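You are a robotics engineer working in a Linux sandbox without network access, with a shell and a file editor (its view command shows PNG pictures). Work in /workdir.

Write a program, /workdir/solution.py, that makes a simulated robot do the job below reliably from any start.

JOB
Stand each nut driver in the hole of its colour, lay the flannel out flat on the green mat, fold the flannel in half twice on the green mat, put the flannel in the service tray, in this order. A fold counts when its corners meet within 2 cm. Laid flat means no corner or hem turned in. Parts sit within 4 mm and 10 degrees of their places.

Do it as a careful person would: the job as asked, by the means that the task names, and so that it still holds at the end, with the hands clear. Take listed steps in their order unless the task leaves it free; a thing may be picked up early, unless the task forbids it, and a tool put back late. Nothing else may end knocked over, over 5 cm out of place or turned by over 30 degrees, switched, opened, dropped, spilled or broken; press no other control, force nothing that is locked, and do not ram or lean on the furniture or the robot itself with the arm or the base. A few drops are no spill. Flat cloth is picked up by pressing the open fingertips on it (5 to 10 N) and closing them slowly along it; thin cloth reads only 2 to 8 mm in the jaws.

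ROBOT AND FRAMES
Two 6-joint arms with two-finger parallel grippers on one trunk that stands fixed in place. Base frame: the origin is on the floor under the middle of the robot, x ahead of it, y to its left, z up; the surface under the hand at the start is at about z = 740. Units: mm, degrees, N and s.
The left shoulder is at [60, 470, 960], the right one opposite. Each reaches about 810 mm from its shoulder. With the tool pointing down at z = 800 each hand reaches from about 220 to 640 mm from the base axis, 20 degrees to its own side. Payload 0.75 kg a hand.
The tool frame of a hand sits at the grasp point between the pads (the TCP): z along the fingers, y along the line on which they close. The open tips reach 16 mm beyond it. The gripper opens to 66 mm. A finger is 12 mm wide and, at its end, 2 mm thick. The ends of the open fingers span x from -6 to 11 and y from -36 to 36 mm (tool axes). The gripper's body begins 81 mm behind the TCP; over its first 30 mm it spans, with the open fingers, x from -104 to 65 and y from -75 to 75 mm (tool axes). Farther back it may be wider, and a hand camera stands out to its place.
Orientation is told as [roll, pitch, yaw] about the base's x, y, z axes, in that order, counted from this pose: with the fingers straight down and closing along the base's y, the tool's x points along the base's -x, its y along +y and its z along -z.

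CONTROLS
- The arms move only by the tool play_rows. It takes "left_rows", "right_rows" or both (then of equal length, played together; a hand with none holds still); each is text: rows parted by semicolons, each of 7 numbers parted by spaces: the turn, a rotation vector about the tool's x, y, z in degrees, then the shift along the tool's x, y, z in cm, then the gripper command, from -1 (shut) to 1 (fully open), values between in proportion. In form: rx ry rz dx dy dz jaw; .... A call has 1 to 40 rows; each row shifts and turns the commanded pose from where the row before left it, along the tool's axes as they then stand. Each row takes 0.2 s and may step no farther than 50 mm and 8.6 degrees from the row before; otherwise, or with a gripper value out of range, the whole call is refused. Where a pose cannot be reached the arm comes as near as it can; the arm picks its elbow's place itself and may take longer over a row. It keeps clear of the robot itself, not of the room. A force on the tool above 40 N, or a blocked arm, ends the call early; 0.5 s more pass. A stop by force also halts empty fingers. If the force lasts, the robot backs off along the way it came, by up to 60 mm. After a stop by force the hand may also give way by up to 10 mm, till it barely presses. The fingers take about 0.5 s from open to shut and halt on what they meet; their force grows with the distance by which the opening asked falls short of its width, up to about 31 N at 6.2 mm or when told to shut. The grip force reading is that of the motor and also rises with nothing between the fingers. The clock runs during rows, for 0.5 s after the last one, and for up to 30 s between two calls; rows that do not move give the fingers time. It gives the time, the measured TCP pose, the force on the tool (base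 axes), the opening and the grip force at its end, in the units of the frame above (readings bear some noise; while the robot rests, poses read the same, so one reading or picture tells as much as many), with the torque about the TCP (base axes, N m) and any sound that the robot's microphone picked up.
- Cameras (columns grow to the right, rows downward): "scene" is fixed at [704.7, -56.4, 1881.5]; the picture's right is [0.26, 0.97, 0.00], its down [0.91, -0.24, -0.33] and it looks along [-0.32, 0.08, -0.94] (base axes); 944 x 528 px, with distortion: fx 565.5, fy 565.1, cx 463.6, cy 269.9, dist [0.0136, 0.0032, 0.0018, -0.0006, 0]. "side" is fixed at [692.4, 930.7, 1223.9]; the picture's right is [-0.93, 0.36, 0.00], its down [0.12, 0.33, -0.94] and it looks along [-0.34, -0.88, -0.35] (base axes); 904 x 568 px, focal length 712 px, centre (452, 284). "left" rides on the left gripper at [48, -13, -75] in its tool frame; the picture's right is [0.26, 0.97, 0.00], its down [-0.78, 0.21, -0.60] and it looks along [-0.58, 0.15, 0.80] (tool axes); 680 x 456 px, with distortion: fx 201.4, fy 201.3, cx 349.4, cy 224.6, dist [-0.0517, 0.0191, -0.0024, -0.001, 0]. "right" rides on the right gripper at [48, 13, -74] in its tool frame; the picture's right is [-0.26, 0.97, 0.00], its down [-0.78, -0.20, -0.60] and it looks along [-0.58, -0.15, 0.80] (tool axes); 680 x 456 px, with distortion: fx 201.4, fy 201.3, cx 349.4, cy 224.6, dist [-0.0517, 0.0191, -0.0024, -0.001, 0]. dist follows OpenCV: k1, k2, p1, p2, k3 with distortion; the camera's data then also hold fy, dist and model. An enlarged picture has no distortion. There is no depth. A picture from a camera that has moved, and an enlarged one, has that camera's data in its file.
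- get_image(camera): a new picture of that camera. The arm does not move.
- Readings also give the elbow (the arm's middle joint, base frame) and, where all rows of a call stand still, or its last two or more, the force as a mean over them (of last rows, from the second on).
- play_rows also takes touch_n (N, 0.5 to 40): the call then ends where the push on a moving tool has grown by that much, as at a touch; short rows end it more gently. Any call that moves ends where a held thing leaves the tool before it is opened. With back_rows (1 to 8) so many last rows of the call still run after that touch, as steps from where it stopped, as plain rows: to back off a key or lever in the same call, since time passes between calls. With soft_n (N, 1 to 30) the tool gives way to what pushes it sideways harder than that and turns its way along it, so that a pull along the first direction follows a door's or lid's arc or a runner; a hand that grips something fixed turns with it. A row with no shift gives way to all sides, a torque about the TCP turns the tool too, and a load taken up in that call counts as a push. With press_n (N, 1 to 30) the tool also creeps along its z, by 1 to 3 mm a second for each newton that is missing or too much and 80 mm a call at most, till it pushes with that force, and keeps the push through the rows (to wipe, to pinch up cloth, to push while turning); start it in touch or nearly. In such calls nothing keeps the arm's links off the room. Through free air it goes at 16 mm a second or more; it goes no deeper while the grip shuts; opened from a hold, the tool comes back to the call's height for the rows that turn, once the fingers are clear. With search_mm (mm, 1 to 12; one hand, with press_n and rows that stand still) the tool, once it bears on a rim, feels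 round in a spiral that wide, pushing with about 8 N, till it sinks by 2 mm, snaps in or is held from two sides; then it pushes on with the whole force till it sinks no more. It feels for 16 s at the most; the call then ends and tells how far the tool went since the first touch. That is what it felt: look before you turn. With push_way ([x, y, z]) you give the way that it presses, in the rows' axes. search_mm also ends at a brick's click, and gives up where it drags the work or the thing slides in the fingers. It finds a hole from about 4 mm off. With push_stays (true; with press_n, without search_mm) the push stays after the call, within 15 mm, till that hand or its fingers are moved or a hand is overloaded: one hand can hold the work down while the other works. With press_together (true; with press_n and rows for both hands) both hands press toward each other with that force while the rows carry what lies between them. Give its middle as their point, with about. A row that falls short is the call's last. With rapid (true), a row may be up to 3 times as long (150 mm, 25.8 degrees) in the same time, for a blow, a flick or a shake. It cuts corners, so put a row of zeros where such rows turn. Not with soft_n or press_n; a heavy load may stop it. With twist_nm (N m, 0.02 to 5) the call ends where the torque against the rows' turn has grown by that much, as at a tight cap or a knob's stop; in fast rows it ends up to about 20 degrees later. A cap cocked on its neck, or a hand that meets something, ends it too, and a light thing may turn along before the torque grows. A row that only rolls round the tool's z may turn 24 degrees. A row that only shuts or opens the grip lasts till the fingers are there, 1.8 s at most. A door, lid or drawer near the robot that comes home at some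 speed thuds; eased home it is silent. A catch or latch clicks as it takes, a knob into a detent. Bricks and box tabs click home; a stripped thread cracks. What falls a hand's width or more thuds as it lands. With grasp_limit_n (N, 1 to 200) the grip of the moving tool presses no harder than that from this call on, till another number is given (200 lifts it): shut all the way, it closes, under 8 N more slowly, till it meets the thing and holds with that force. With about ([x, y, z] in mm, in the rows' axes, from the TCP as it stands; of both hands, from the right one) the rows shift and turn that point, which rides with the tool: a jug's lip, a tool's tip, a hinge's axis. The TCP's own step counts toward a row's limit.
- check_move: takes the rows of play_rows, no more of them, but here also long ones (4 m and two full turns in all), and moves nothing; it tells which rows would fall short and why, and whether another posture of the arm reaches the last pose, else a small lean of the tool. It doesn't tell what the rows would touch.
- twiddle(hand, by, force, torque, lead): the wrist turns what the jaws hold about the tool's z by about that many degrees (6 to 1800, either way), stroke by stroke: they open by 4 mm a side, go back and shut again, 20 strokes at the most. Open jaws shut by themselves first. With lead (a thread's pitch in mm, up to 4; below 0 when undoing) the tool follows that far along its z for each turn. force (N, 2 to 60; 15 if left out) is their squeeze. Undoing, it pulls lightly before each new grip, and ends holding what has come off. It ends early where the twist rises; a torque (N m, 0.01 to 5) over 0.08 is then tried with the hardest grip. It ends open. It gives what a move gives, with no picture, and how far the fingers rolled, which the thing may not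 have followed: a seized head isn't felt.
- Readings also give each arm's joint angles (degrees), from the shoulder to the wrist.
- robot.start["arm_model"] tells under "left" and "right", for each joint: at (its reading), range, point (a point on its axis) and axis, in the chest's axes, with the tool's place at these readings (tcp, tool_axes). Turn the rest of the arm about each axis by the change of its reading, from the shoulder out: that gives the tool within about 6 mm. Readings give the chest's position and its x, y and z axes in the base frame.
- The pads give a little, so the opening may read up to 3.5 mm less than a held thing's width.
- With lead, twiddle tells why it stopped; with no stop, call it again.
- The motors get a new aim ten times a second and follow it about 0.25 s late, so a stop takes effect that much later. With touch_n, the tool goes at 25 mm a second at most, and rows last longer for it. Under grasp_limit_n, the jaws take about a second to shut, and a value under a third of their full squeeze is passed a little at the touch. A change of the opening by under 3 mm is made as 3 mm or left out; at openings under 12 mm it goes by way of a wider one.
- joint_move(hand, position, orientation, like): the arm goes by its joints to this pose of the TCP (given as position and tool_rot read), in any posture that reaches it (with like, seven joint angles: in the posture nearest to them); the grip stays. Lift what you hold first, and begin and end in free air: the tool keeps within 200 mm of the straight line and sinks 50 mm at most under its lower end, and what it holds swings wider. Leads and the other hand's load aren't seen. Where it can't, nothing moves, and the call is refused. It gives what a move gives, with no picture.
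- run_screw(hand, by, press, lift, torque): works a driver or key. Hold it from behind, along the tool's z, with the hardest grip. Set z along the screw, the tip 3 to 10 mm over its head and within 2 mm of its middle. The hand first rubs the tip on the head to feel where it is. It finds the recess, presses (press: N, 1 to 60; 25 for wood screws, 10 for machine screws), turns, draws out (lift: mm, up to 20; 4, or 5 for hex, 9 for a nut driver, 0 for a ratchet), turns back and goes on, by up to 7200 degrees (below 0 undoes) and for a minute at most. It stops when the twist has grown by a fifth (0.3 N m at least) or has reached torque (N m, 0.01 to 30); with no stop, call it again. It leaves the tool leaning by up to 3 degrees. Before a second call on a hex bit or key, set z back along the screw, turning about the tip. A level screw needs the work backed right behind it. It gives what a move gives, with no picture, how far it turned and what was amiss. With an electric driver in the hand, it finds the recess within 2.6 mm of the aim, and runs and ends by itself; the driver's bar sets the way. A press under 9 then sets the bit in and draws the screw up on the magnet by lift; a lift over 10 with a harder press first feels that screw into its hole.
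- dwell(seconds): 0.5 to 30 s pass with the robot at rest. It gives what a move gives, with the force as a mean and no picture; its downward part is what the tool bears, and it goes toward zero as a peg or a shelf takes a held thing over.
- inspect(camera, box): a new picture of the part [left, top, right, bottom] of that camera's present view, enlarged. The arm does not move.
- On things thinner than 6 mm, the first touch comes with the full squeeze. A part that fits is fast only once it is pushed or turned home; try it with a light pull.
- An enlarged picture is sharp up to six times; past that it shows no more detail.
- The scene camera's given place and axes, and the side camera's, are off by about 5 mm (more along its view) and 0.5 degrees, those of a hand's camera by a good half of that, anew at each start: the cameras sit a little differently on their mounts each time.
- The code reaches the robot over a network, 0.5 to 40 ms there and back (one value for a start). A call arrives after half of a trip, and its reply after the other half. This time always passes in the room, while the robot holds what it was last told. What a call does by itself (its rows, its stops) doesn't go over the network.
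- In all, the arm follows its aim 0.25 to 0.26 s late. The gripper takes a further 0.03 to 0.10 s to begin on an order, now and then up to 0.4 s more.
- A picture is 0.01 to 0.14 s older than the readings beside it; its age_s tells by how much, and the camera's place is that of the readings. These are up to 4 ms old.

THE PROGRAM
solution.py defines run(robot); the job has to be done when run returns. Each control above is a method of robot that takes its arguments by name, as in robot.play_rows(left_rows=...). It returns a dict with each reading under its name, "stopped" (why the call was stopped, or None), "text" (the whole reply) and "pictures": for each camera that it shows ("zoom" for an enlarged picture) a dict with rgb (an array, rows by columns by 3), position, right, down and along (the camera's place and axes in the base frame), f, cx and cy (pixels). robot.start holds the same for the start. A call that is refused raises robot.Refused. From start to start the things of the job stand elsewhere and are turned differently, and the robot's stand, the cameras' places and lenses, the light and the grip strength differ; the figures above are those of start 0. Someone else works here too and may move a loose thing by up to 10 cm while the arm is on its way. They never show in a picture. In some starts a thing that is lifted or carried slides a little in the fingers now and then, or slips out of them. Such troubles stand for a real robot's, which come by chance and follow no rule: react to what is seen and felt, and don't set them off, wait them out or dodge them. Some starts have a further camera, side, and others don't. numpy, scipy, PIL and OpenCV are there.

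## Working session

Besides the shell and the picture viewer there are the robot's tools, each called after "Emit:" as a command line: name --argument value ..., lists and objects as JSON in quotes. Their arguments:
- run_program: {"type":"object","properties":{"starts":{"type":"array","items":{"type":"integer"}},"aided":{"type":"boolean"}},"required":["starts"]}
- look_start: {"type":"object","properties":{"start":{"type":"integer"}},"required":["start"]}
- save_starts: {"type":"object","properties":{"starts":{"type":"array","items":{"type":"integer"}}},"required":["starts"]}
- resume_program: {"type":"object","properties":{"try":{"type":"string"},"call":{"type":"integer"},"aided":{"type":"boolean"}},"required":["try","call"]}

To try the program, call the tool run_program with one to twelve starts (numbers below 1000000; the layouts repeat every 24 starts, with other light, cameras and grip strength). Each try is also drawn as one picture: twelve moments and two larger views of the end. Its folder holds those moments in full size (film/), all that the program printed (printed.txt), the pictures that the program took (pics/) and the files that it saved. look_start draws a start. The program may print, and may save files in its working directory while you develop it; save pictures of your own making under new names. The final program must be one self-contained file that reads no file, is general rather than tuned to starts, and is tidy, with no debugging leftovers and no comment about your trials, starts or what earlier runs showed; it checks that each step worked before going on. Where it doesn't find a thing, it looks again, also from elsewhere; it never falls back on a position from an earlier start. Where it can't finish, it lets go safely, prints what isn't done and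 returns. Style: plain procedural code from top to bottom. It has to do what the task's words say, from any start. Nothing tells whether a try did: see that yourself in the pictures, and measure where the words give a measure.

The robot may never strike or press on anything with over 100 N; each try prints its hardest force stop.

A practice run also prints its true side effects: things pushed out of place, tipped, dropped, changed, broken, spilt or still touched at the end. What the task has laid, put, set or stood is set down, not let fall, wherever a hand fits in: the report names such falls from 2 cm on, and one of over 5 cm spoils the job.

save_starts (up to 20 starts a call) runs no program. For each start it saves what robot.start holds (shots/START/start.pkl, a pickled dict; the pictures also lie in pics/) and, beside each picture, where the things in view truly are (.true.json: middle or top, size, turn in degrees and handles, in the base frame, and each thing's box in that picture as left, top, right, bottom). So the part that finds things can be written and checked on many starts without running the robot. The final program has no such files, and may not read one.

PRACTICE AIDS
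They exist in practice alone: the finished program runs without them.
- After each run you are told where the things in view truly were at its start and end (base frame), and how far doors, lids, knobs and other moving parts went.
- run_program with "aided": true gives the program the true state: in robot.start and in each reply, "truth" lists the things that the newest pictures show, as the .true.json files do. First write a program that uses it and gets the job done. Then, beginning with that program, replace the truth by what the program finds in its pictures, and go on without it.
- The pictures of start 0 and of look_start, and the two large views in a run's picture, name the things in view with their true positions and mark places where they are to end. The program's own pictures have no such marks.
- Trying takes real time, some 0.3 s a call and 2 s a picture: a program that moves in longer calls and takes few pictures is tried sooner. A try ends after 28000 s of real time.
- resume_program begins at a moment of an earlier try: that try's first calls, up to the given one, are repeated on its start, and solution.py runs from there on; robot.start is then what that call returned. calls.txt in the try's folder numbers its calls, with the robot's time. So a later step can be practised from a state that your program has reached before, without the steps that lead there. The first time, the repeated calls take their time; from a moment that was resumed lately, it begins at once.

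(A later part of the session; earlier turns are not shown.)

```bash
cd /workdir; mkdir -p dev; cat > dev/montage.py <<'E'
import pickle,sys,numpy as np,cv2
def load(s): return pickle.load(open(f'/workdir/shots/{s}/start.pkl','rb'))
if __name__=='__main__':
    for part in range(4):
        ims=[]
        for s in range(part*6,part*6+6):
            d=load(s); im=d['pictures']['scene']['rgb'][:,:,::-1].copy()
            im=cv2.resize(im,(944,528))
            cv2.putText(im,str(s)+' '+','.join(d['pictures'].keys()),(10,30),0,1,(255,255,255),2)
            ims.append(im)
        cv2.imwrite(f'/workdir/dev/m{part}.jpg',np.vstack([np.hstack(ims[i:i+2]) for i in (0,2,4)]))
E
python3 dev/montage.py; python3 - <<'E'
import json,pickle
for s in range(24):
    t=json.load(open(f'/workdir/shots/{s}/pics/000_scene.true.json'))['things']
    d=pickle.load(open(f'/workdir/shots/{s}/start.pkl','rb'))
    print(s, d['chest position'], d['left_position'], d['right_position'], d['pictures']['scene']['position'], d['pictures']['scene']['rgb'].shape, d['pictures']['scene']['f'], d['pictures']['left']['rgb'].shape,d['pictures']['left']['f'])
    for o in t:
        if 'nut' in o['name']: print('     ',o['name'][:6],o['centre'],o['size'],o['yaw'],o['tilt'])
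        else: print('   ',{k:v for k,v in o.items() if k!='box'})
E
```

```text
0 [-0.1, 0.0, 960.0] [293.9, 198.3, 1108.4] [282.1, -57.4, 1106.5] [ 704.7  -56.4 1881.5] (528, 944, 3) 565.5 (456, 680, 3) 201.4
    {'name': 'service tray', 'centre': [413.0, 282.0, 769.0], 'size': [330.0, 292.0, 58.0], 'yaw': -90.0, 'tilt': 0, 'foot_top_z': [740.0, 798.0]}
      red nu [393.0, 213.0, 756.0] [24.0, 20.0, 126.0] -90.0 90
      orange [393.0, 397.0, 756.0] [24.0, 20.0, 126.0] -90.0 90
      yellow [393.0, 167.0, 756.0] [24.0, 20.0, 126.0] -90.0 90
      green  [393.0, 305.0, 756.0] [24.0, 20.0, 126.0] -90.0 90
      blue n [394.0, 351.0, 756.0] [24.0, 20.0, 126.0] -90.0 90
      black  [393.0, 259.0, 756.0] [24.0, 20.0, 126.0] -90.0 90
    {'name': 'flannel', 'centre': [411.0, -124.0, 763.0], 'corners': [[305.0, -163.0, 741.0], [440.0, -229.0, 765.0], [485.0, -35.0, 753.0], [447.0, -2.0, 744.0]], 'top_z': 822.0, 'own_corners': [[483.0, -144.0, 743.0], [396.0, -236.0, 744.0], [305.0, -163.0, 741.0], [476.0, -35.0, 741.0]], 'lies_open': 0.19}
    {'name': 'green mat', 'top': [440.0, -128.0, 740.0], 'size': [470.0, 400.0], 'yaw': -90.0}
    {'name': 'service tray', 'top': [392.0, 282.0, 746.0], 'size': [314.0, 234.0], 'yaw': -90.0}
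1 [-0.1, 0.0, 960.0] [306.3, 177.9, 1108.0] [277.7, -78.2, 1106.8] [ 702.3 -187.1 1886.8] (528, 944, 3) 487.6 (456, 680, 3) 201.4
    {'name': 'service tray', 'centre': [463.0, 232.0, 769.0], 'size': [330.0, 292.0, 58.0], 'yaw': -90.0, 'tilt': 0, 'foot_top_z': [740.0, 798.0]}
      red nu [444.0, 163.0, 756.0] [24.0, 20.0, 126.0] -90.0 90
      orange [443.0, 347.0, 756.0] [24.0, 20.0, 126.0] -90.0 90
      yellow [443.0, 117.0, 756.0] [24.0, 20.0, 126.0] -90.0 90
      green  [443.0, 255.0, 756.0] [24.0, 20.0, 126.0] -90.0 90
      blue n [444.0, 301.0, 756.0] [24.0, 20.0, 126.0] -90.0 90
      black  [443.0, 209.0, 756.0] [24.0, 20.0, 126.0] -90.0 90
    {'name': 'flannel', 'centre': [410.0, -200.0, 761.0], 'corners': [[331.0, -288.0, 741.0], [436.0, -316.0, 759.0], [457.0, -113.0, 763.0], [398.0, -79.0, 747.0]], 'top_z': 814.0, 'own_corners': [[486.0, -192.0, 750.0], [431.0, -313.0, 745.0], [331.0, -288.0, 741.0], [440.0, -108.0, 741.0]], 'lies_open': 0.19}
    {'name': 'green mat', 'top': [490.0, -178.0, 740.0], 'size': [470.0, 400.0], 'yaw': -90.0}
    {'name': 'service tray', 'top': [442.0, 232.0, 746.0], 'size': [314.0, 234.0], 'yaw': -90.0}
2 [0.0, 0.1, 960.0] [284.8, 54.6, 1107.0] [279.5, -218.4, 1140.1] [ 541.4 -278.5 1921.8] (528, 944, 3) 453.6 (456, 680, 3) 201.4
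    {'name': 'service tray', 'centre': [413.0, 82.0, 769.0], 'size': [330.0, 292.0, 58.0], 'yaw': -90.0, 'tilt': 0, 'foot_top_z': [740.0, 798.0]}
      red nu [394.0, 13.0, 756.0] [24.0, 20.0, 126.0] -90.0 90
      orange [393.0, 197.0, 756.0] [24.0, 20.0, 126.0] -90.0 90
      yellow [393.0, -33.0, 756.0] [24.0, 20.0, 126.0] -90.0 90
      green  [393.0, 105.0, 756.0] [24.0, 20.0, 126.0] -90.0 90
      blue n [394.0, 151.0, 756.0] [24.0, 20.0, 126.0] -90.0 90
      black  [393.0, 59.0, 756.0] [24.0, 20.0, 126.0] -90.0 90
    {'name': 'flannel', 'centre': [466.0, -285.0, 764.0], 'corners': [[355.0, -336.0, 741.0], [452.0, -403.0, 758.0], [533.0, -221.0, 784.0], [488.0, -166.0, 742.0]], 'top_z': 803.0, 'own_corners': [[543.0, -294.0, 741.0], [452.0, -400.0, 742.0], [355.0, -336.0, 741.0], [515.0, -232.0, 742.0]], 'lies_open': 0.19}
    {'name': 'green mat', 'top': [440.0, -328.0, 740.0], 'size': [470.0, 400.0], 'yaw': -90.0}
    {'name': 'service tray', 'top': [392.0, 82.0, 746.0], 'size': [314.0, 234.0], 'yaw': -90.0}
3 [0.0, -0.0, 960.0] [313.1, 278.5, 1130.3] [300.4, -470.1, 1156.4] [ 692.2 -189.4 1898.4] (528, 944, 3) 544.7 (456, 680, 3) 201.4
    {'name': 'service tray', 'centre': [463.0, 332.0, 769.0], 'size': [330.0, 292.0, 58.0], 'yaw': -90.0, 'tilt': 0, 'foot_top_z': [740.0, 798.0]}
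      red nu [444.0, 263.0, 756.0] [24.0, 20.0, 126.0] -90.0 90
      orange [443.0, 447.0, 756.0] [24.0, 20.0, 126.0] -90.0 90
      yellow [443.0, 217.0, 756.0] [24.0, 20.0, 126.0] -90.0 90
      green  [443.0, 355.0, 756.0] [24.0, 20.0, 126.0] -90.0 90
      blue n [444.0, 401.0, 756.0] [24.0, 20.0, 126.0] -90.0 90
      black  [443.0, 309.0, 756.0] [24.0, 20.0, 126.0] -90.0 90
    {'name': 'flannel', 'centre': [478.0, -79.0, 763.0], 'corners': [[370.0, -134.0, 741.0], [519.0, -181.0, 761.0], [547.0, 18.0, 741.0], [478.0, 48.0, 741.0]], 'top_z': 809.0, 'own_corners': [[552.0, -91.0, 741.0], [474.0, -187.0, 743.0], [370.0, -134.0, 741.0], [547.0, 18.0, 741.0]], 'lies_open': 0.2}
    {'name': 'green mat', 'top': [490.0, -78.0, 740.0], 'size': [470.0, 400.0], 'yaw': -90.0}
    {'name': 'service tray', 'top': [442.0, 332.0, 746.0], 'size': [314.0, 234.0], 'yaw': -90.0}
4 [0.1, 0.1, 960.0] [395.6, 382.3, 1108.5] [300.3, -469.7, 1156.0] [ 375.9 -168.7 1931.6] (528, 944, 3) 564.6 (456, 680, 3) 201.4
    {'name': 'service tray', 'centre': [463.0, 332.0, 769.0], 'size': [330.0, 292.0, 58.0], 'yaw': -90.0, 'tilt': 0, 'foot_top_z': [740.0, 798.0]}
      red nu [444.0, 263.0, 756.0] [24.0, 20.0, 126.0] -90.0 90
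      orange [443.0, 447.0, 756.0] [24.0, 20.0, 126.0] -90.0 90
      yellow [443.0, 217.0, 756.0] [24.0, 20.0, 126.0] -90.0 90
      green  [443.0, 355.0, 756.0] [24.0, 20.0, 126.0] -90.0 90
      blue n [444.0, 401.0, 756.0] [24.0, 20.0, 126.0] -90.0 90
      black  [443.0, 309.0, 756.0] [24.0, 20.0, 126.0] -90.0 90
    {'name': 'flannel', 'centre': [479.0, -73.0, 763.0], 'corners': [[387.0, -140.0, 741.0], [492.0, -187.0, 745.0], [515.0, 15.0, 786.0], [456.0, 26.0, 767.0]], 'top_z': 818.0, 'own_corners': [[553.0, -80.0, 750.0], [492.0, -187.0, 745.0], [387.0, -140.0, 741.0], [514.0, -8.0, 741.0]], 'lies_open': 0.17}
    {'name': 'green mat', 'top': [490.0, -78.0, 740.0], 'size': [470.0, 400.0], 'yaw': -90.0}
    {'name': 'service tray', 'top': [442.0, 332.0, 746.0], 'size': [314.0, 234.0], 'yaw': -90.0}
5 [0.1, 0.1, 960.2] [304.1, 182.3, 1108.2] [268.5, -108.1, 1132.5] [ 811.  -100.1 1880.8] (528, 944, 3) 617.3 (456, 680, 3) 201.4
    {'name': 'service tray', 'centre': [513.0, 232.0, 769.0], 'size': [330.0, 292.0, 58.0], 'yaw': -90.0, 'tilt': 0, 'foot_top_z': [740.0, 798.0]}
      red nu [494.0, 163.0, 756.0] [24.0, 20.0, 126.0] -90.0 90
      orange [493.0, 347.0, 756.0] [24.0, 20.0, 126.0] -90.0 90
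      yellow [493.0, 117.0, 756.0] [24.0, 20.0, 126.0] -90.0 90
      green  [493.0, 255.0, 756.0] [24.0, 20.0, 126.0] -90.0 90
      blue n [494.0, 301.0, 756.0] [24.0, 20.0, 126.0] -90.0 90
      black  [493.0, 209.0, 756.0] [24.0, 20.0, 126.0] -90.0 90
    {'name': 'flannel', 'centre': [542.0, -197.0, 764.0], 'corners': [[451.0, -269.0, 756.0], [567.0, -301.0, 768.0], [613.0, -91.0, 741.0], [552.0, -77.0, 743.0]], 'top_z': 822.0, 'own_corners': [[618.0, -202.0, 741.0], [539.0, -300.0, 741.0], [455.0, -277.0, 743.0], [613.0, -91.0, 741.0]], 'lies_open': 0.19}
    {'name': 'green mat', 'top': [540.0, -178.0, 740.0], 'size': [470.0, 400.0], 'yaw': -90.0}
    {'name': 'service tray', 'top': [492.0, 232.0, 746.0], 'size': [314.0, 234.0], 'yaw': -90.0}
6 [-0.1, 0.1, 960.0] [271.2, 101.7, 1108.0] [258.5, -129.9, 1108.2] [ 551.3  299.3 1859. ] (528, 944, 3) 633.4 (456, 680, 3) 201.4
    {'name': 'service tray', 'centre': [413.0, 182.0, 769.0], 'size': [330.0, 292.0, 58.0], 'yaw': -90.0, 'tilt': 0, 'foot_top_z': [740.0, 798.0]}
      red nu [393.0, 113.0, 756.0] [24.0, 20.0, 126.0] -90.0 90
      orange [393.0, 297.0, 756.0] [24.0, 20.0, 126.0] -90.0 90
      yellow [393.0, 67.0, 756.0] [24.0, 20.0, 126.0] -90.0 90
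      green  [393.0, 205.0, 756.0] [24.0, 20.0, 126.0] -90.0 90
      blue n [394.0, 251.0, 756.0] [24.0, 20.0, 126.0] -90.0 90
      black  [393.0, 159.0, 756.0] [24.0, 20.0, 126.0] -90.0 90
    {'name': 'flannel', 'centre': [441.0, -161.0, 761.0], 'corners': [[343.0, -223.0, 741.0], [475.0, -258.0, 755.0], [506.0, -54.0, 741.0], [466.0, -32.0, 750.0]], 'top_z': 808.0, 'own_corners': [[517.0, -167.0, 753.0], [447.0, -267.0, 744.0], [343.0, -223.0, 741.0], [506.0, -54.0, 741.0]], 'lies_open': 0.19}
    {'name': 'green mat', 'top': [440.0, -228.0, 740.0], 'size': [470.0, 400.0], 'yaw': -90.0}
    {'name': 'service tray', 'top': [392.0, 182.0, 746.0], 'size': [314.0, 234.0], 'yaw': -90.0}
7 [-0.0, 0.0, 960.1] [314.3, 163.0, 1108.3] [269.9, -103.2, 1107.3] [ 578.7  203.2 1919.8] (528, 944, 3) 607.3 (456, 680, 3) 201.4
    {'name': 'service tray', 'centre': [563.0, 232.0, 769.0], 'size': [330.0, 292.0, 58.0], 'yaw': -90.0, 'tilt': 0, 'foot_top_z': [740.0, 798.0]}
      red nu [544.0, 163.0, 756.0] [24.0, 20.0, 126.0] -90.0 90
      orange [543.0, 347.0, 756.0] [24.0, 20.0, 126.0] -90.0 90
      yellow [543.0, 117.0, 756.0] [24.0, 20.0, 126.0] -90.0 90
      green  [543.0, 255.0, 756.0] [24.0, 20.0, 126.0] -90.0 90
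      blue n [544.0, 301.0, 756.0] [24.0, 20.0, 126.0] -90.0 90
      black  [543.0, 209.0, 756.0] [24.0, 20.0, 126.0] -90.0 90
    {'name': 'flannel', 'centre': [482.0, -147.0, 761.0], 'corners': [[412.0, -246.0, 741.0], [525.0, -255.0, 756.0], [516.0, -48.0, 741.0], [467.0, -12.0, 756.0]], 'top_z': 802.0, 'own_corners': [[569.0, -154.0, 754.0], [513.0, -261.0, 742.0], [412.0, -246.0, 741.0], [516.0, -48.0, 741.0]], 'lies_open': 0.21}
    {'name': 'green mat', 'top': [590.0, -178.0, 740.0], 'size': [470.0, 400.0], 'yaw': -90.0}
    {'name': 'service tray', 'top': [542.0, 232.0, 746.0], 'size': [314.0, 234.0], 'yaw': -90.0}
8 [0.1, 0.0, 960.0] [308.7, 174.3, 1108.1] [281.5, -64.5, 1107.3] [ 562.4 -267.9 1897.5] (528, 944, 3) 468.4 (456, 680, 3) 201.4
    {'name': 'service tray', 'centre': [463.0, 232.0, 769.0], 'size': [330.0, 292.0, 58.0], 'yaw': -90.0, 'tilt': 0, 'foot_top_z': [740.0, 798.0]}
      red nu [444.0, 163.0, 756.0] [24.0, 20.0, 126.0] -90.0 90
      orange [443.0, 347.0, 756.0] [24.0, 20.0, 126.0] -90.0 90
      yellow [443.0, 117.0, 756.0] [24.0, 20.0, 126.0] -90.0 90
      green  [443.0, 255.0, 756.0] [24.0, 20.0, 126.0] -90.0 90
      blue n [444.0, 301.0, 756.0] [24.0, 20.0, 126.0] -90.0 90
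      black  [443.0, 209.0, 756.0] [24.0, 20.0, 126.0] -90.0 90
    {'name': 'flannel', 'centre': [479.0, -121.0, 759.0], 'corners': [[365.0, -175.0, 741.0], [475.0, -240.0, 757.0], [553.0, -3.0, 741.0], [509.0, 13.0, 748.0]], 'top_z': 806.0, 'own_corners': [[552.0, -134.0, 743.0], [471.0, -233.0, 744.0], [365.0, -175.0, 741.0], [553.0, -3.0, 741.0]], 'lies_open': 0.21}
    {'name': 'green mat', 'top': [490.0, -178.0, 740.0], 'size': [470.0, 400.0], 'yaw': -90.0}
    {'name': 'service tray', 'top': [442.0, 232.0, 746.0], 'size': [314.0, 234.0], 'yaw': -90.0}
9 [0.0, -0.0, 960.0] [311.4, 169.7, 1107.6] [281.4, -63.5, 1106.7] [ 743.1 -427.4 2185. ] (528, 944, 3) 622.7 (456, 680, 3) 201.4
    {'name': 'service tray', 'centre': [463.0, 232.0, 769.0], 'size': [330.0, 292.0, 58.0], 'yaw': -90.0, 'tilt': 0, 'foot_top_z': [740.0, 798.0]}
      red nu [444.0, 163.0, 756.0] [24.0, 20.0, 126.0] -90.0 90
      orange [443.0, 347.0, 756.0] [24.0, 20.0, 126.0] -90.0 90
      yellow [443.0, 117.0, 756.0] [24.0, 20.0, 126.0] -90.0 90
      green  [443.0, 255.0, 756.0] [24.0, 20.0, 126.0] -90.0 90
      blue n [444.0, 301.0, 756.0] [24.0, 20.0, 126.0] -90.0 90
      black  [443.0, 209.0, 756.0] [24.0, 20.0, 126.0] -90.0 90
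    {'name': 'flannel', 'centre': [467.0, -82.0, 763.0], 'corners': [[374.0, -158.0, 741.0], [512.0, -183.0, 754.0], [525.0, 18.0, 747.0], [430.0, 12.0, 757.0]], 'top_z': 814.0, 'own_corners': [[534.0, -87.0, 753.0], [469.0, -186.0, 741.0], [374.0, -158.0, 741.0], [510.0, 14.0, 741.0]], 'lies_open': 0.19}
    {'name': 'green mat', 'top': [490.0, -178.0, 740.0], 'size': [470.0, 400.0], 'yaw': -90.0}
    {'name': 'service tray', 'top': [442.0, 232.0, 746.0], 'size': [314.0, 234.0], 'yaw': -90.0}
10 [0.0, -0.1, 959.9] [396.7, 468.5, 1134.0] [283.1, -213.2, 1141.4] [ 812.4   19.7 1980.6] (528, 944, 3) 712.9 (456, 680, 3) 201.4
    {'name': 'service tray', 'centre': [463.0, 32.0, 769.0], 'size': [330.0, 292.0, 58.0], 'yaw': -90.0, 'tilt': 0, 'foot_top_z': [740.0, 798.0]}
      red nu [444.0, -37.0, 756.0] [24.0, 20.0, 126.0] -90.0 90
      orange [443.0, 147.0, 756.0] [24.0, 20.0, 126.0] -90.0 90
      yellow [443.0, -83.0, 756.0] [24.0, 20.0, 126.0] -90.0 90
      green  [443.0, 55.0, 756.0] [24.0, 20.0, 126.0] -90.0 90
      blue n [444.0, 101.0, 756.0] [24.0, 20.0, 126.0] -90.0 90
      black  [443.0, 9.0, 756.0] [24.0, 20.0, 126.0] -90.0 90
    {'name': 'flannel', 'centre': [393.0, -332.0, 762.0], 'corners': [[319.0, -423.0, 741.0], [453.0, -424.0, 762.0], [434.0, -235.0, 750.0], [364.0, -228.0, 751.0]], 'top_z': 809.0, 'own_corners': [[470.0, -333.0, 747.0], [412.0, -445.0, 743.0], [319.0, -423.0, 741.0], [443.0, -247.0, 754.0]], 'lies_open': 0.19}
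    {'name': 'green mat', 'top': [490.0, -378.0, 740.0], 'size': [470.0, 400.0], 'yaw': -90.0}
    {'name': 'service tray', 'top': [442.0, 32.0, 746.0], 'size': [314.0, 234.0], 'yaw': -90.0}
    {'name': 'folded blue work t-shirt', 'centre': [514.0, 371.0, 769.0], 'size': [286.0, 372.0, 20.0], 'yaw': -89.0, 'tilt': 0, 'foot_top_z': [760.0, 779.0]}
    {'name': 'folded blue work t-shirt', 'centre': [531.0, 376.0, 749.0], 'size': [286.0, 372.0, 20.0], 'yaw': -91.0, 'tilt': 0, 'foot_top_z': [736.0, 762.0]}
11 [0.2, -0.1, 959.9] [395.9, 470.5, 1103.3] [325.4, -262.8, 1109.0] [ 769.9 -120.6 1956.5] (528, 944, 3) 712.9 (456, 680, 3) 201.4
    {'name': 'service tray', 'centre': [413.0, 82.0, 769.0], 'size': [330.0, 292.0, 58.0], 'yaw': -90.0, 'tilt': 0, 'foot_top_z': [740.0, 798.0]}
      red nu [394.0, 13.0, 756.0] [24.0, 20.0, 126.0] -90.0 90
      orange [393.0, 197.0, 756.0] [24.0, 20.0, 126.0] -90.0 90
      yellow [393.0, -33.0, 756.0] [24.0, 20.0, 126.0] -90.0 90
      green  [393.0, 105.0, 756.0] [24.0, 20.0, 126.0] -90.0 90
      blue n [394.0, 151.0, 756.0] [24.0, 20.0, 126.0] -90.0 90
      black  [393.0, 59.0, 756.0] [24.0, 20.0, 126.0] -90.0 90
    {'name': 'flannel', 'centre': [431.0, -303.0, 761.0], 'corners': [[337.0, -341.0, 741.0], [447.0, -417.0, 741.0], [514.0, -183.0, 741.0], [468.0, -187.0, 747.0]], 'top_z': 798.0, 'own_corners': [[500.0, -315.0, 743.0], [447.0, -417.0, 741.0], [337.0, -341.0, 741.0], [514.0, -183.0, 741.0]], 'lies_open': 0.19}
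    {'name': 'service tray', 'top': [392.0, 82.0, 746.0], 'size': [314.0, 234.0], 'yaw': -90.0}
    {'name': 'folded blue work t-shirt', 'centre': [464.0, 421.0, 769.0], 'size': [286.0, 372.0, 20.0], 'yaw': -89.0, 'tilt': 0, 'foot_top_z': [760.0, 779.0]}
    {'name': 'folded blue work t-shirt', 'centre': [481.0, 426.0, 749.0], 'size': [286.0, 372.0, 20.0], 'yaw': -91.0, 'tilt': 0, 'foot_top_z': [736.0, 762.0]}
12 [0.0, -0.3, 960.1] [260.5, 127.1, 1134.3] [273.1, -94.6, 1107.3] [ 725.4   -5.1 1878.9] (528, 944, 3) 712.9 (456, 680, 3) 201.4
    {'name': 'service tray', 'centre': [413.0, 182.0, 769.0], 'size': [330.0, 292.0, 58.0], 'yaw': -90.0, 'tilt': 0, 'foot_top_z': [740.0, 798.0]}
      red nu [394.0, 113.0, 756.0] [24.0, 20.0, 126.0] -90.0 90
      orange [393.0, 297.0, 756.0] [24.0, 20.0, 126.0] -90.0 90
      yellow [393.0, 67.0, 756.0] [24.0, 20.0, 126.0] -90.0 90
      green  [393.0, 205.0, 756.0] [24.0, 20.0, 126.0] -90.0 90
      blue n [394.0, 251.0, 756.0] [24.0, 20.0, 126.0] -90.0 90
      black  [393.0, 159.0, 756.0] [24.0, 20.0, 126.0] -90.0 90
    {'name': 'flannel', 'centre': [454.0, -164.0, 763.0], 'corners': [[347.0, -226.0, 741.0], [483.0, -271.0, 756.0], [526.0, -73.0, 753.0], [437.0, -56.0, 770.0]], 'top_z': 809.0, 'own_corners': [[527.0, -182.0, 741.0], [456.0, -276.0, 741.0], [347.0, -226.0, 741.0], [518.0, -74.0, 741.0]], 'lies_open': 0.19}
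    {'name': 'green mat', 'top': [440.0, -228.0, 740.0], 'size': [470.0, 400.0], 'yaw': -90.0}
    {'name': 'service tray', 'top': [392.0, 182.0, 746.0], 'size': [314.0, 234.0], 'yaw': -90.0}
13 [-0.1, -0.1, 960.0] [394.9, 349.8, 1108.7] [300.4, -469.9, 1155.8] [ 314.5  -13.8 1924.1] (528, 944, 3) 625.6 (456, 680, 3) 201.4
    {'name': 'service tray', 'centre': [413.0, 282.0, 769.0], 'size': [330.0, 292.0, 58.0], 'yaw': -90.0, 'tilt': 0, 'foot_top_z': [740.0, 798.0]}
      red nu [394.0, 213.0, 756.0] [24.0, 20.0, 126.0] -90.0 90
      orange [393.0, 397.0, 756.0] [24.0, 20.0, 126.0] -90.0 90
      yellow [393.0, 167.0, 756.0] [24.0, 20.0, 126.0] -90.0 90
      green  [393.0, 305.0, 756.0] [24.0, 20.0, 126.0] -90.0 90
      blue n [394.0, 351.0, 756.0] [24.0, 20.0, 126.0] -90.0 90
      black  [393.0, 259.0, 756.0] [24.0, 20.0, 126.0] -90.0 90
    {'name': 'flannel', 'centre': [381.0, -86.0, 763.0], 'corners': [[301.0, -181.0, 741.0], [441.0, -180.0, 768.0], [421.0, 21.0, 743.0], [351.0, 20.0, 757.0]], 'top_z': 811.0, 'own_corners': [[461.0, -87.0, 746.0], [399.0, -189.0, 742.0], [301.0, -181.0, 741.0], [421.0, 21.0, 743.0]], 'lies_open': 0.19}
    {'name': 'green mat', 'top': [440.0, -128.0, 740.0], 'size': [470.0, 400.0], 'yaw': -90.0}
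    {'name': 'service tray', 'top': [392.0, 282.0, 746.0], 'size': [314.0, 234.0], 'yaw': -90.0}
    {'name': 'folded blue work t-shirt', 'centre': [464.0, 621.0, 769.0], 'size': [286.0, 372.0, 20.0], 'yaw': -89.0, 'tilt': 0, 'foot_top_z': [760.0, 779.0]}
14 [0.1, 0.0, 960.1] [264.7, 369.6, 1198.4] [300.4, -469.8, 1156.2] [ 720.8    5.2 1936.9] (528, 944, 3) 682.6 (456, 680, 3) 201.4
    {'name': 'service tray', 'centre': [363.0, 432.0, 769.0], 'size': [330.0, 292.0, 58.0], 'yaw': -90.0, 'tilt': 0, 'foot_top_z': [740.0, 798.0]}
      red nu [344.0, 363.0, 756.0] [24.0, 20.0, 126.0] -90.0 90
      orange [343.0, 547.0, 756.0] [24.0, 20.0, 126.0] -90.0 90
      yellow [343.0, 317.0, 756.0] [24.0, 20.0, 126.0] -90.0 90
      green  [343.0, 455.0, 756.0] [24.0, 20.0, 126.0] -90.0 90
      blue n [344.0, 501.0, 756.0] [24.0, 20.0, 126.0] -90.0 90
      black  [343.0, 409.0, 756.0] [24.0, 20.0, 126.0] -90.0 90
    {'name': 'flannel', 'centre': [311.0, 74.0, 761.0], 'corners': [[217.0, -1.0, 741.0], [317.0, -43.0, 756.0], [375.0, 182.0, 750.0], [327.0, 198.0, 743.0]], 'top_z': 806.0, 'own_corners': [[391.0, 57.0, 741.0], [316.0, -38.0, 742.0], [217.0, -1.0, 741.0], [365.0, 175.0, 741.0]], 'lies_open': 0.2}
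    {'name': 'green mat', 'top': [390.0, 22.0, 740.0], 'size': [470.0, 400.0], 'yaw': -90.0}
    {'name': 'service tray', 'top': [342.0, 432.0, 746.0], 'size': [314.0, 234.0], 'yaw': -90.0}
15 [-0.2, 0.1, 959.9] [292.5, 299.3, 1148.7] [300.4, -470.4, 1155.8] [ 552.5  226.5 1921.9] (528, 944, 3) 625.0 (456, 680, 3) 201.4
    {'name': 'service tray', 'centre': [463.0, 332.0, 769.0], 'size': [330.0, 292.0, 58.0], 'yaw': -90.0, 'tilt': 0, 'foot_top_z': [740.0, 798.0]}
      red nu [444.0, 263.0, 756.0] [24.0, 20.0, 126.0] -90.0 90
      orange [443.0, 447.0, 756.0] [24.0, 20.0, 126.0] -90.0 90
      yellow [443.0, 217.0, 756.0] [24.0, 20.0, 126.0] -90.0 90
      green  [443.0, 355.0, 756.0] [24.0, 20.0, 126.0] -90.0 90
      blue n [444.0, 401.0, 756.0] [24.0, 20.0, 126.0] -90.0 90
      black  [443.0, 309.0, 756.0] [24.0, 20.0, 126.0] -90.0 90
    {'name': 'flannel', 'centre': [463.0, -105.0, 760.0], 'corners': [[378.0, -186.0, 741.0], [528.0, -195.0, 753.0], [495.0, 12.0, 743.0], [437.0, -6.0, 764.0]], 'top_z': 807.0, 'own_corners': [[539.0, -109.0, 748.0], [472.0, -215.0, 744.0], [378.0, -186.0, 741.0], [507.0, -16.0, 741.0]], 'lies_open': 0.18}
    {'name': 'green mat', 'top': [490.0, -78.0, 740.0], 'size': [470.0, 400.0], 'yaw': -90.0}
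    {'name': 'service tray', 'top': [442.0, 332.0, 746.0], 'size': [314.0, 234.0], 'yaw': -90.0}
16 [0.1, -0.0, 960.1] [259.6, 129.0, 1108.7] [278.2, -79.7, 1128.3] [ 688.3  128.6 1898. ] (528, 944, 3) 712.9 (456, 680, 3) 201.4
    {'name': 'service tray', 'centre': [463.0, 232.0, 769.0], 'size': [330.0, 292.0, 58.0], 'yaw': -90.0, 'tilt': 0, 'foot_top_z': [740.0, 798.0]}
      red nu [444.0, 163.0, 756.0] [24.0, 20.0, 126.0] -90.0 90
      orange [443.0, 347.0, 756.0] [24.0, 20.0, 126.0] -90.0 90
      yellow [443.0, 117.0, 756.0] [24.0, 20.0, 126.0] -90.0 90
      green  [443.0, 255.0, 756.0] [24.0, 20.0, 126.0] -90.0 90
      blue n [444.0, 301.0, 756.0] [24.0, 20.0, 126.0] -90.0 90
      black  [443.0, 209.0, 756.0] [24.0, 20.0, 126.0] -90.0 90
    {'name': 'flannel', 'centre': [418.0, -107.0, 761.0], 'corners': [[320.0, -192.0, 741.0], [477.0, -194.0, 765.0], [479.0, 16.0, 758.0], [399.0, -1.0, 764.0]], 'top_z': 798.0, 'own_corners': [[491.0, -100.0, 748.0], [436.0, -216.0, 746.0], [320.0, -192.0, 741.0], [478.0, 16.0, 743.0]], 'lies_open': 0.19}
    {'name': 'green mat', 'top': [490.0, -178.0, 740.0], 'size': [470.0, 400.0], 'yaw': -90.0}
    {'name': 'service tray', 'top': [442.0, 232.0, 746.0], 'size': [314.0, 234.0], 'yaw': -90.0}
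17 [-0.2, -0.1, 959.9] [291.0, 202.3, 1108.9] [279.3, -73.1, 1106.8] [ 365.5  -66.4 1937.2] (528, 944, 3) 641.3 (456, 680, 3) 201.4
    {'name': 'service tray', 'centre': [463.0, 232.0, 769.0], 'size': [330.0, 292.0, 58.0], 'yaw': -90.0, 'tilt': 0, 'foot_top_z': [740.0, 798.0]}
      red nu [443.0, 163.0, 756.0] [24.0, 20.0, 126.0] -90.0 90
      orange [443.0, 347.0, 756.0] [24.0, 20.0, 126.0] -90.0 90
      yellow [443.0, 117.0, 756.0] [24.0, 20.0, 126.0] -90.0 90
      green  [443.0, 255.0, 756.0] [24.0, 20.0, 126.0] -90.0 90
      blue n [444.0, 301.0, 756.0] [24.0, 20.0, 126.0] -90.0 90
      black  [443.0, 209.0, 756.0] [24.0, 20.0, 126.0] -90.0 90
    {'name': 'flannel', 'centre': [455.0, -129.0, 761.0], 'corners': [[375.0, -218.0, 741.0], [503.0, -241.0, 754.0], [497.0, -27.0, 770.0], [438.0, -13.0, 755.0]], 'top_z': 811.0, 'own_corners': [[531.0, -123.0, 748.0], [494.0, -236.0, 743.0], [375.0, -218.0, 741.0], [495.0, -37.0, 741.0]], 'lies_open': 0.18}
    {'name': 'service tray', 'top': [442.0, 232.0, 746.0], 'size': [314.0, 234.0], 'yaw': -90.0}
18 [0.0, -0.1, 960.2] [280.3, 73.5, 1107.3] [298.4, -190.7, 1109.0] [ 661.1  112.4 1889.7] (528, 944, 3) 712.9 (456, 680, 3) 201.4
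    {'name': 'service tray', 'centre': [463.0, 132.0, 769.0], 'size': [330.0, 292.0, 58.0], 'yaw': -90.0, 'tilt': 0, 'foot_top_z': [740.0, 798.0]}
      red nu [444.0, 63.0, 756.0] [24.0, 20.0, 126.0] -90.0 90
      orange [443.0, 247.0, 756.0] [24.0, 20.0, 126.0] -90.0 90
      yellow [443.0, 17.0, 756.0] [24.0, 20.0, 126.0] -90.0 90
      green  [443.0, 155.0, 756.0] [24.0, 20.0, 126.0] -90.0 90
      blue n [444.0, 201.0, 756.0] [24.0, 20.0, 126.0] -90.0 90
      black  [443.0, 109.0, 756.0] [24.0, 20.0, 126.0] -90.0 90
    {'name': 'flannel', 'centre': [480.0, -239.0, 760.0], 'corners': [[402.0, -316.0, 746.0], [530.0, -333.0, 767.0], [512.0, -127.0, 743.0], [451.0, -140.0, 767.0]], 'top_z': 811.0, 'own_corners': [[552.0, -243.0, 749.0], [490.0, -348.0, 742.0], [416.0, -321.0, 741.0], [529.0, -154.0, 741.0]], 'lies_open': 0.18}
    {'name': 'green mat', 'top': [490.0, -278.0, 740.0], 'size': [470.0, 400.0], 'yaw': -90.0}
    {'name': 'service tray', 'top': [442.0, 132.0, 746.0], 'size': [314.0, 234.0], 'yaw': -90.0}
19 [0.1, 0.1, 959.9] [287.2, 208.3, 1141.3] [282.6, -57.8, 1106.8] [6.1190e+02 4.0000e-01 1.9126e+03] (528, 944, 3) 623.5 (456, 680, 3) 201.4
    {'name': 'service tray', 'centre': [413.0, 282.0, 769.0], 'size': [330.0, 292.0, 58.0], 'yaw': -90.0, 'tilt': 0, 'foot_top_z': [740.0, 798.0]}
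      red nu [393.0, 213.0, 756.0] [24.0, 20.0, 126.0] -90.0 90
      orange [393.0, 397.0, 756.0] [24.0, 20.0, 126.0] -90.0 90
      yellow [393.0, 167.0, 756.0] [24.0, 20.0, 126.0] -90.0 90
      green  [393.0, 305.0, 756.0] [24.0, 20.0, 126.0] -90.0 90
      blue n [394.0, 351.0, 756.0] [24.0, 20.0, 126.0] -90.0 90
      black  [393.0, 259.0, 756.0] [24.0, 20.0, 126.0] -90.0 90
    {'name': 'flannel', 'centre': [419.0, -127.0, 763.0], 'corners': [[313.0, -136.0, 746.0], [405.0, -251.0, 757.0], [499.0, -33.0, 754.0], [422.0, -13.0, 765.0]], 'top_z': 814.0, 'own_corners': [[491.0, -135.0, 743.0], [406.0, -247.0, 742.0], [320.0, -148.0, 741.0], [493.0, -36.0, 741.0]], 'lies_open': 0.18}
    {'name': 'green mat', 'top': [440.0, -128.0, 740.0], 'size': [470.0, 400.0], 'yaw': -90.0}
    {'name': 'service tray', 'top': [392.0, 282.0, 746.0], 'size': [314.0, 234.0], 'yaw': -90.0}
20 [0.1, 0.0, 960.0] [279.7, 75.0, 1107.2] [307.1, -175.3, 1108.2] [ 668.1 -539.7 2187.6] (528, 944, 3) 597.7 (456, 680, 3) 201.4
    {'name': 'service tray', 'centre': [413.0, 132.0, 769.0], 'size': [330.0, 292.0, 58.0], 'yaw': -90.0, 'tilt': 0, 'foot_top_z': [740.0, 798.0]}
      red nu [394.0, 63.0, 756.0] [24.0, 20.0, 126.0] -90.0 90
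      orange [393.0, 247.0, 756.0] [24.0, 20.0, 126.0] -90.0 90
      yellow [393.0, 17.0, 756.0] [24.0, 20.0, 126.0] -90.0 90
      green  [393.0, 155.0, 756.0] [24.0, 20.0, 126.0] -90.0 90
      blue n [394.0, 201.0, 756.0] [24.0, 20.0, 126.0] -90.0 90
      black  [393.0, 109.0, 756.0] [24.0, 20.0, 126.0] -90.0 90
    {'name': 'flannel', 'centre': [436.0, -191.0, 760.0], 'corners': [[345.0, -271.0, 741.0], [471.0, -293.0, 759.0], [479.0, -113.0, 786.0], [420.0, -84.0, 756.0]], 'top_z': 802.0, 'own_corners': [[512.0, -189.0, 749.0], [458.0, -301.0, 748.0], [345.0, -271.0, 741.0], [474.0, -127.0, 742.0]], 'lies_open': 0.18}
    {'name': 'green mat', 'top': [440.0, -278.0, 740.0], 'size': [470.0, 400.0], 'yaw': -90.0}
    {'name': 'service tray', 'top': [392.0, 132.0, 746.0], 'size': [314.0, 234.0], 'yaw': -90.0}
21 [-0.1, 0.0, 960.0] [311.1, 170.7, 1107.9] [274.5, -88.5, 1107.5] [ 551.8    9.  1925.4] (528, 944, 3) 712.9 (456, 680, 3) 201.4
    {'name': 'service tray', 'centre': [413.0, 182.0, 769.0], 'size': [330.0, 292.0, 58.0], 'yaw': -90.0, 'tilt': 0, 'foot_top_z': [740.0, 798.0]}
      red nu [394.0, 113.0, 756.0] [24.0, 20.0, 126.0] -90.0 90
      orange [393.0, 297.0, 756.0] [24.0, 20.0, 126.0] -90.0 90
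      yellow [393.0, 67.0, 756.0] [24.0, 20.0, 126.0] -90.0 90
      green  [393.0, 205.0, 756.0] [24.0, 20.0, 126.0] -90.0 90
      blue n [394.0, 251.0, 756.0] [24.0, 20.0, 126.0] -90.0 90
      black  [393.0, 159.0, 756.0] [24.0, 20.0, 126.0] -90.0 90
    {'name': 'flannel', 'centre': [446.0, -203.0, 763.0], 'corners': [[394.0, -112.0, 768.0], [398.0, -306.0, 741.0], [515.0, -288.0, 768.0], [486.0, -78.0, 741.0]], 'top_z': 799.0, 'own_corners': [[523.0, -193.0, 748.0], [476.0, -307.0, 742.0], [398.0, -306.0, 741.0], [486.0, -78.0, 741.0]], 'lies_open': 0.19}
    {'name': 'green mat', 'top': [440.0, -228.0, 740.0], 'size': [470.0, 400.0], 'yaw': -90.0}
    {'name': 'service tray', 'top': [392.0, 182.0, 746.0], 'size': [314.0, 234.0], 'yaw': -90.0}
22 [-0.1, -0.0, 960.0] [260.8, 127.4, 1108.5] [274.3, -91.2, 1107.7] [ 510.8 -348.4 1889.5] (528, 944, 3) 458.9 (456, 680, 3) 201.4
    {'name': 'service tray', 'centre': [413.0, 182.0, 769.0], 'size': [330.0, 292.0, 58.0], 'yaw': -90.0, 'tilt': 0, 'foot_top_z': [740.0, 798.0]}
      red nu [394.0, 113.0, 756.0] [24.0, 20.0, 126.0] -90.0 90
      orange [393.0, 297.0, 756.0] [24.0, 20.0, 126.0] -90.0 90
      yellow [393.0, 67.0, 756.0] [24.0, 20.0, 126.0] -90.0 90
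      green  [393.0, 205.0, 756.0] [24.0, 20.0, 126.0] -90.0 90
      blue n [394.0, 251.0, 756.0] [24.0, 20.0, 126.0] -90.0 90
      black  [393.0, 159.0, 756.0] [24.0, 20.0, 126.0] -90.0 90
    {'name': 'flannel', 'centre': [465.0, -207.0, 764.0], 'corners': [[343.0, -227.0, 741.0], [447.0, -322.0, 748.0], [529.0, -224.0, 741.0], [484.0, -96.0, 757.0]], 'top_z': 824.0, 'own_corners': [[529.0, -224.0, 741.0], [447.0, -322.0, 748.0], [343.0, -227.0, 741.0], [510.0, -155.0, 741.0]], 'lies_open': 0.18}
    {'name': 'green mat', 'top': [440.0, -228.0, 740.0], 'size': [470.0, 400.0], 'yaw': -90.0}
    {'name': 'service tray', 'top': [392.0, 182.0, 746.0], 'size': [314.0, 234.0], 'yaw': -90.0}
23 [-0.1, 0.1, 960.0] [270.8, 103.8, 1107.7] [312.8, -165.9, 1107.6] [ 455.2 -241.4 1922.3] (528, 944, 3) 479.9 (456, 680, 3) 201.4
    {'name': 'service tray', 'centre': [413.0, 182.0, 769.0], 'size': [330.0, 292.0, 58.0], 'yaw': -90.0, 'tilt': 0, 'foot_top_z': [740.0, 798.0]}
      red nu [394.0, 113.0, 756.0] [24.0, 20.0, 126.0] -90.0 90
      orange [393.0, 297.0, 756.0] [24.0, 20.0, 126.0] -90.0 90
      yellow [393.0, 67.0, 756.0] [24.0, 20.0, 126.0] -90.0 90
      green  [393.0, 205.0, 756.0] [24.0, 20.0, 126.0] -90.0 90
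      blue n [394.0, 251.0, 756.0] [24.0, 20.0, 126.0] -90.0 90
      black  [393.0, 159.0, 756.0] [24.0, 20.0, 126.0] -90.0 90
    {'name': 'flannel', 'centre': [444.0, -155.0, 766.0], 'corners': [[403.0, -54.0, 763.0], [372.0, -263.0, 741.0], [503.0, -253.0, 741.0], [485.0, -5.0, 741.0]], 'top_z': 806.0, 'own_corners': [[521.0, -141.0, 747.0], [491.0, -263.0, 741.0], [372.0, -263.0, 741.0], [485.0, -5.0, 741.0]], 'lies_open': 0.21}
    {'name': 'green mat', 'top': [440.0, -228.0, 740.0], 'size': [470.0, 400.0], 'yaw': -90.0}
    {'name': 'service tray', 'top': [392.0, 182.0, 746.0], 'size': [314.0, 234.0], 'yaw': -90.0}
```

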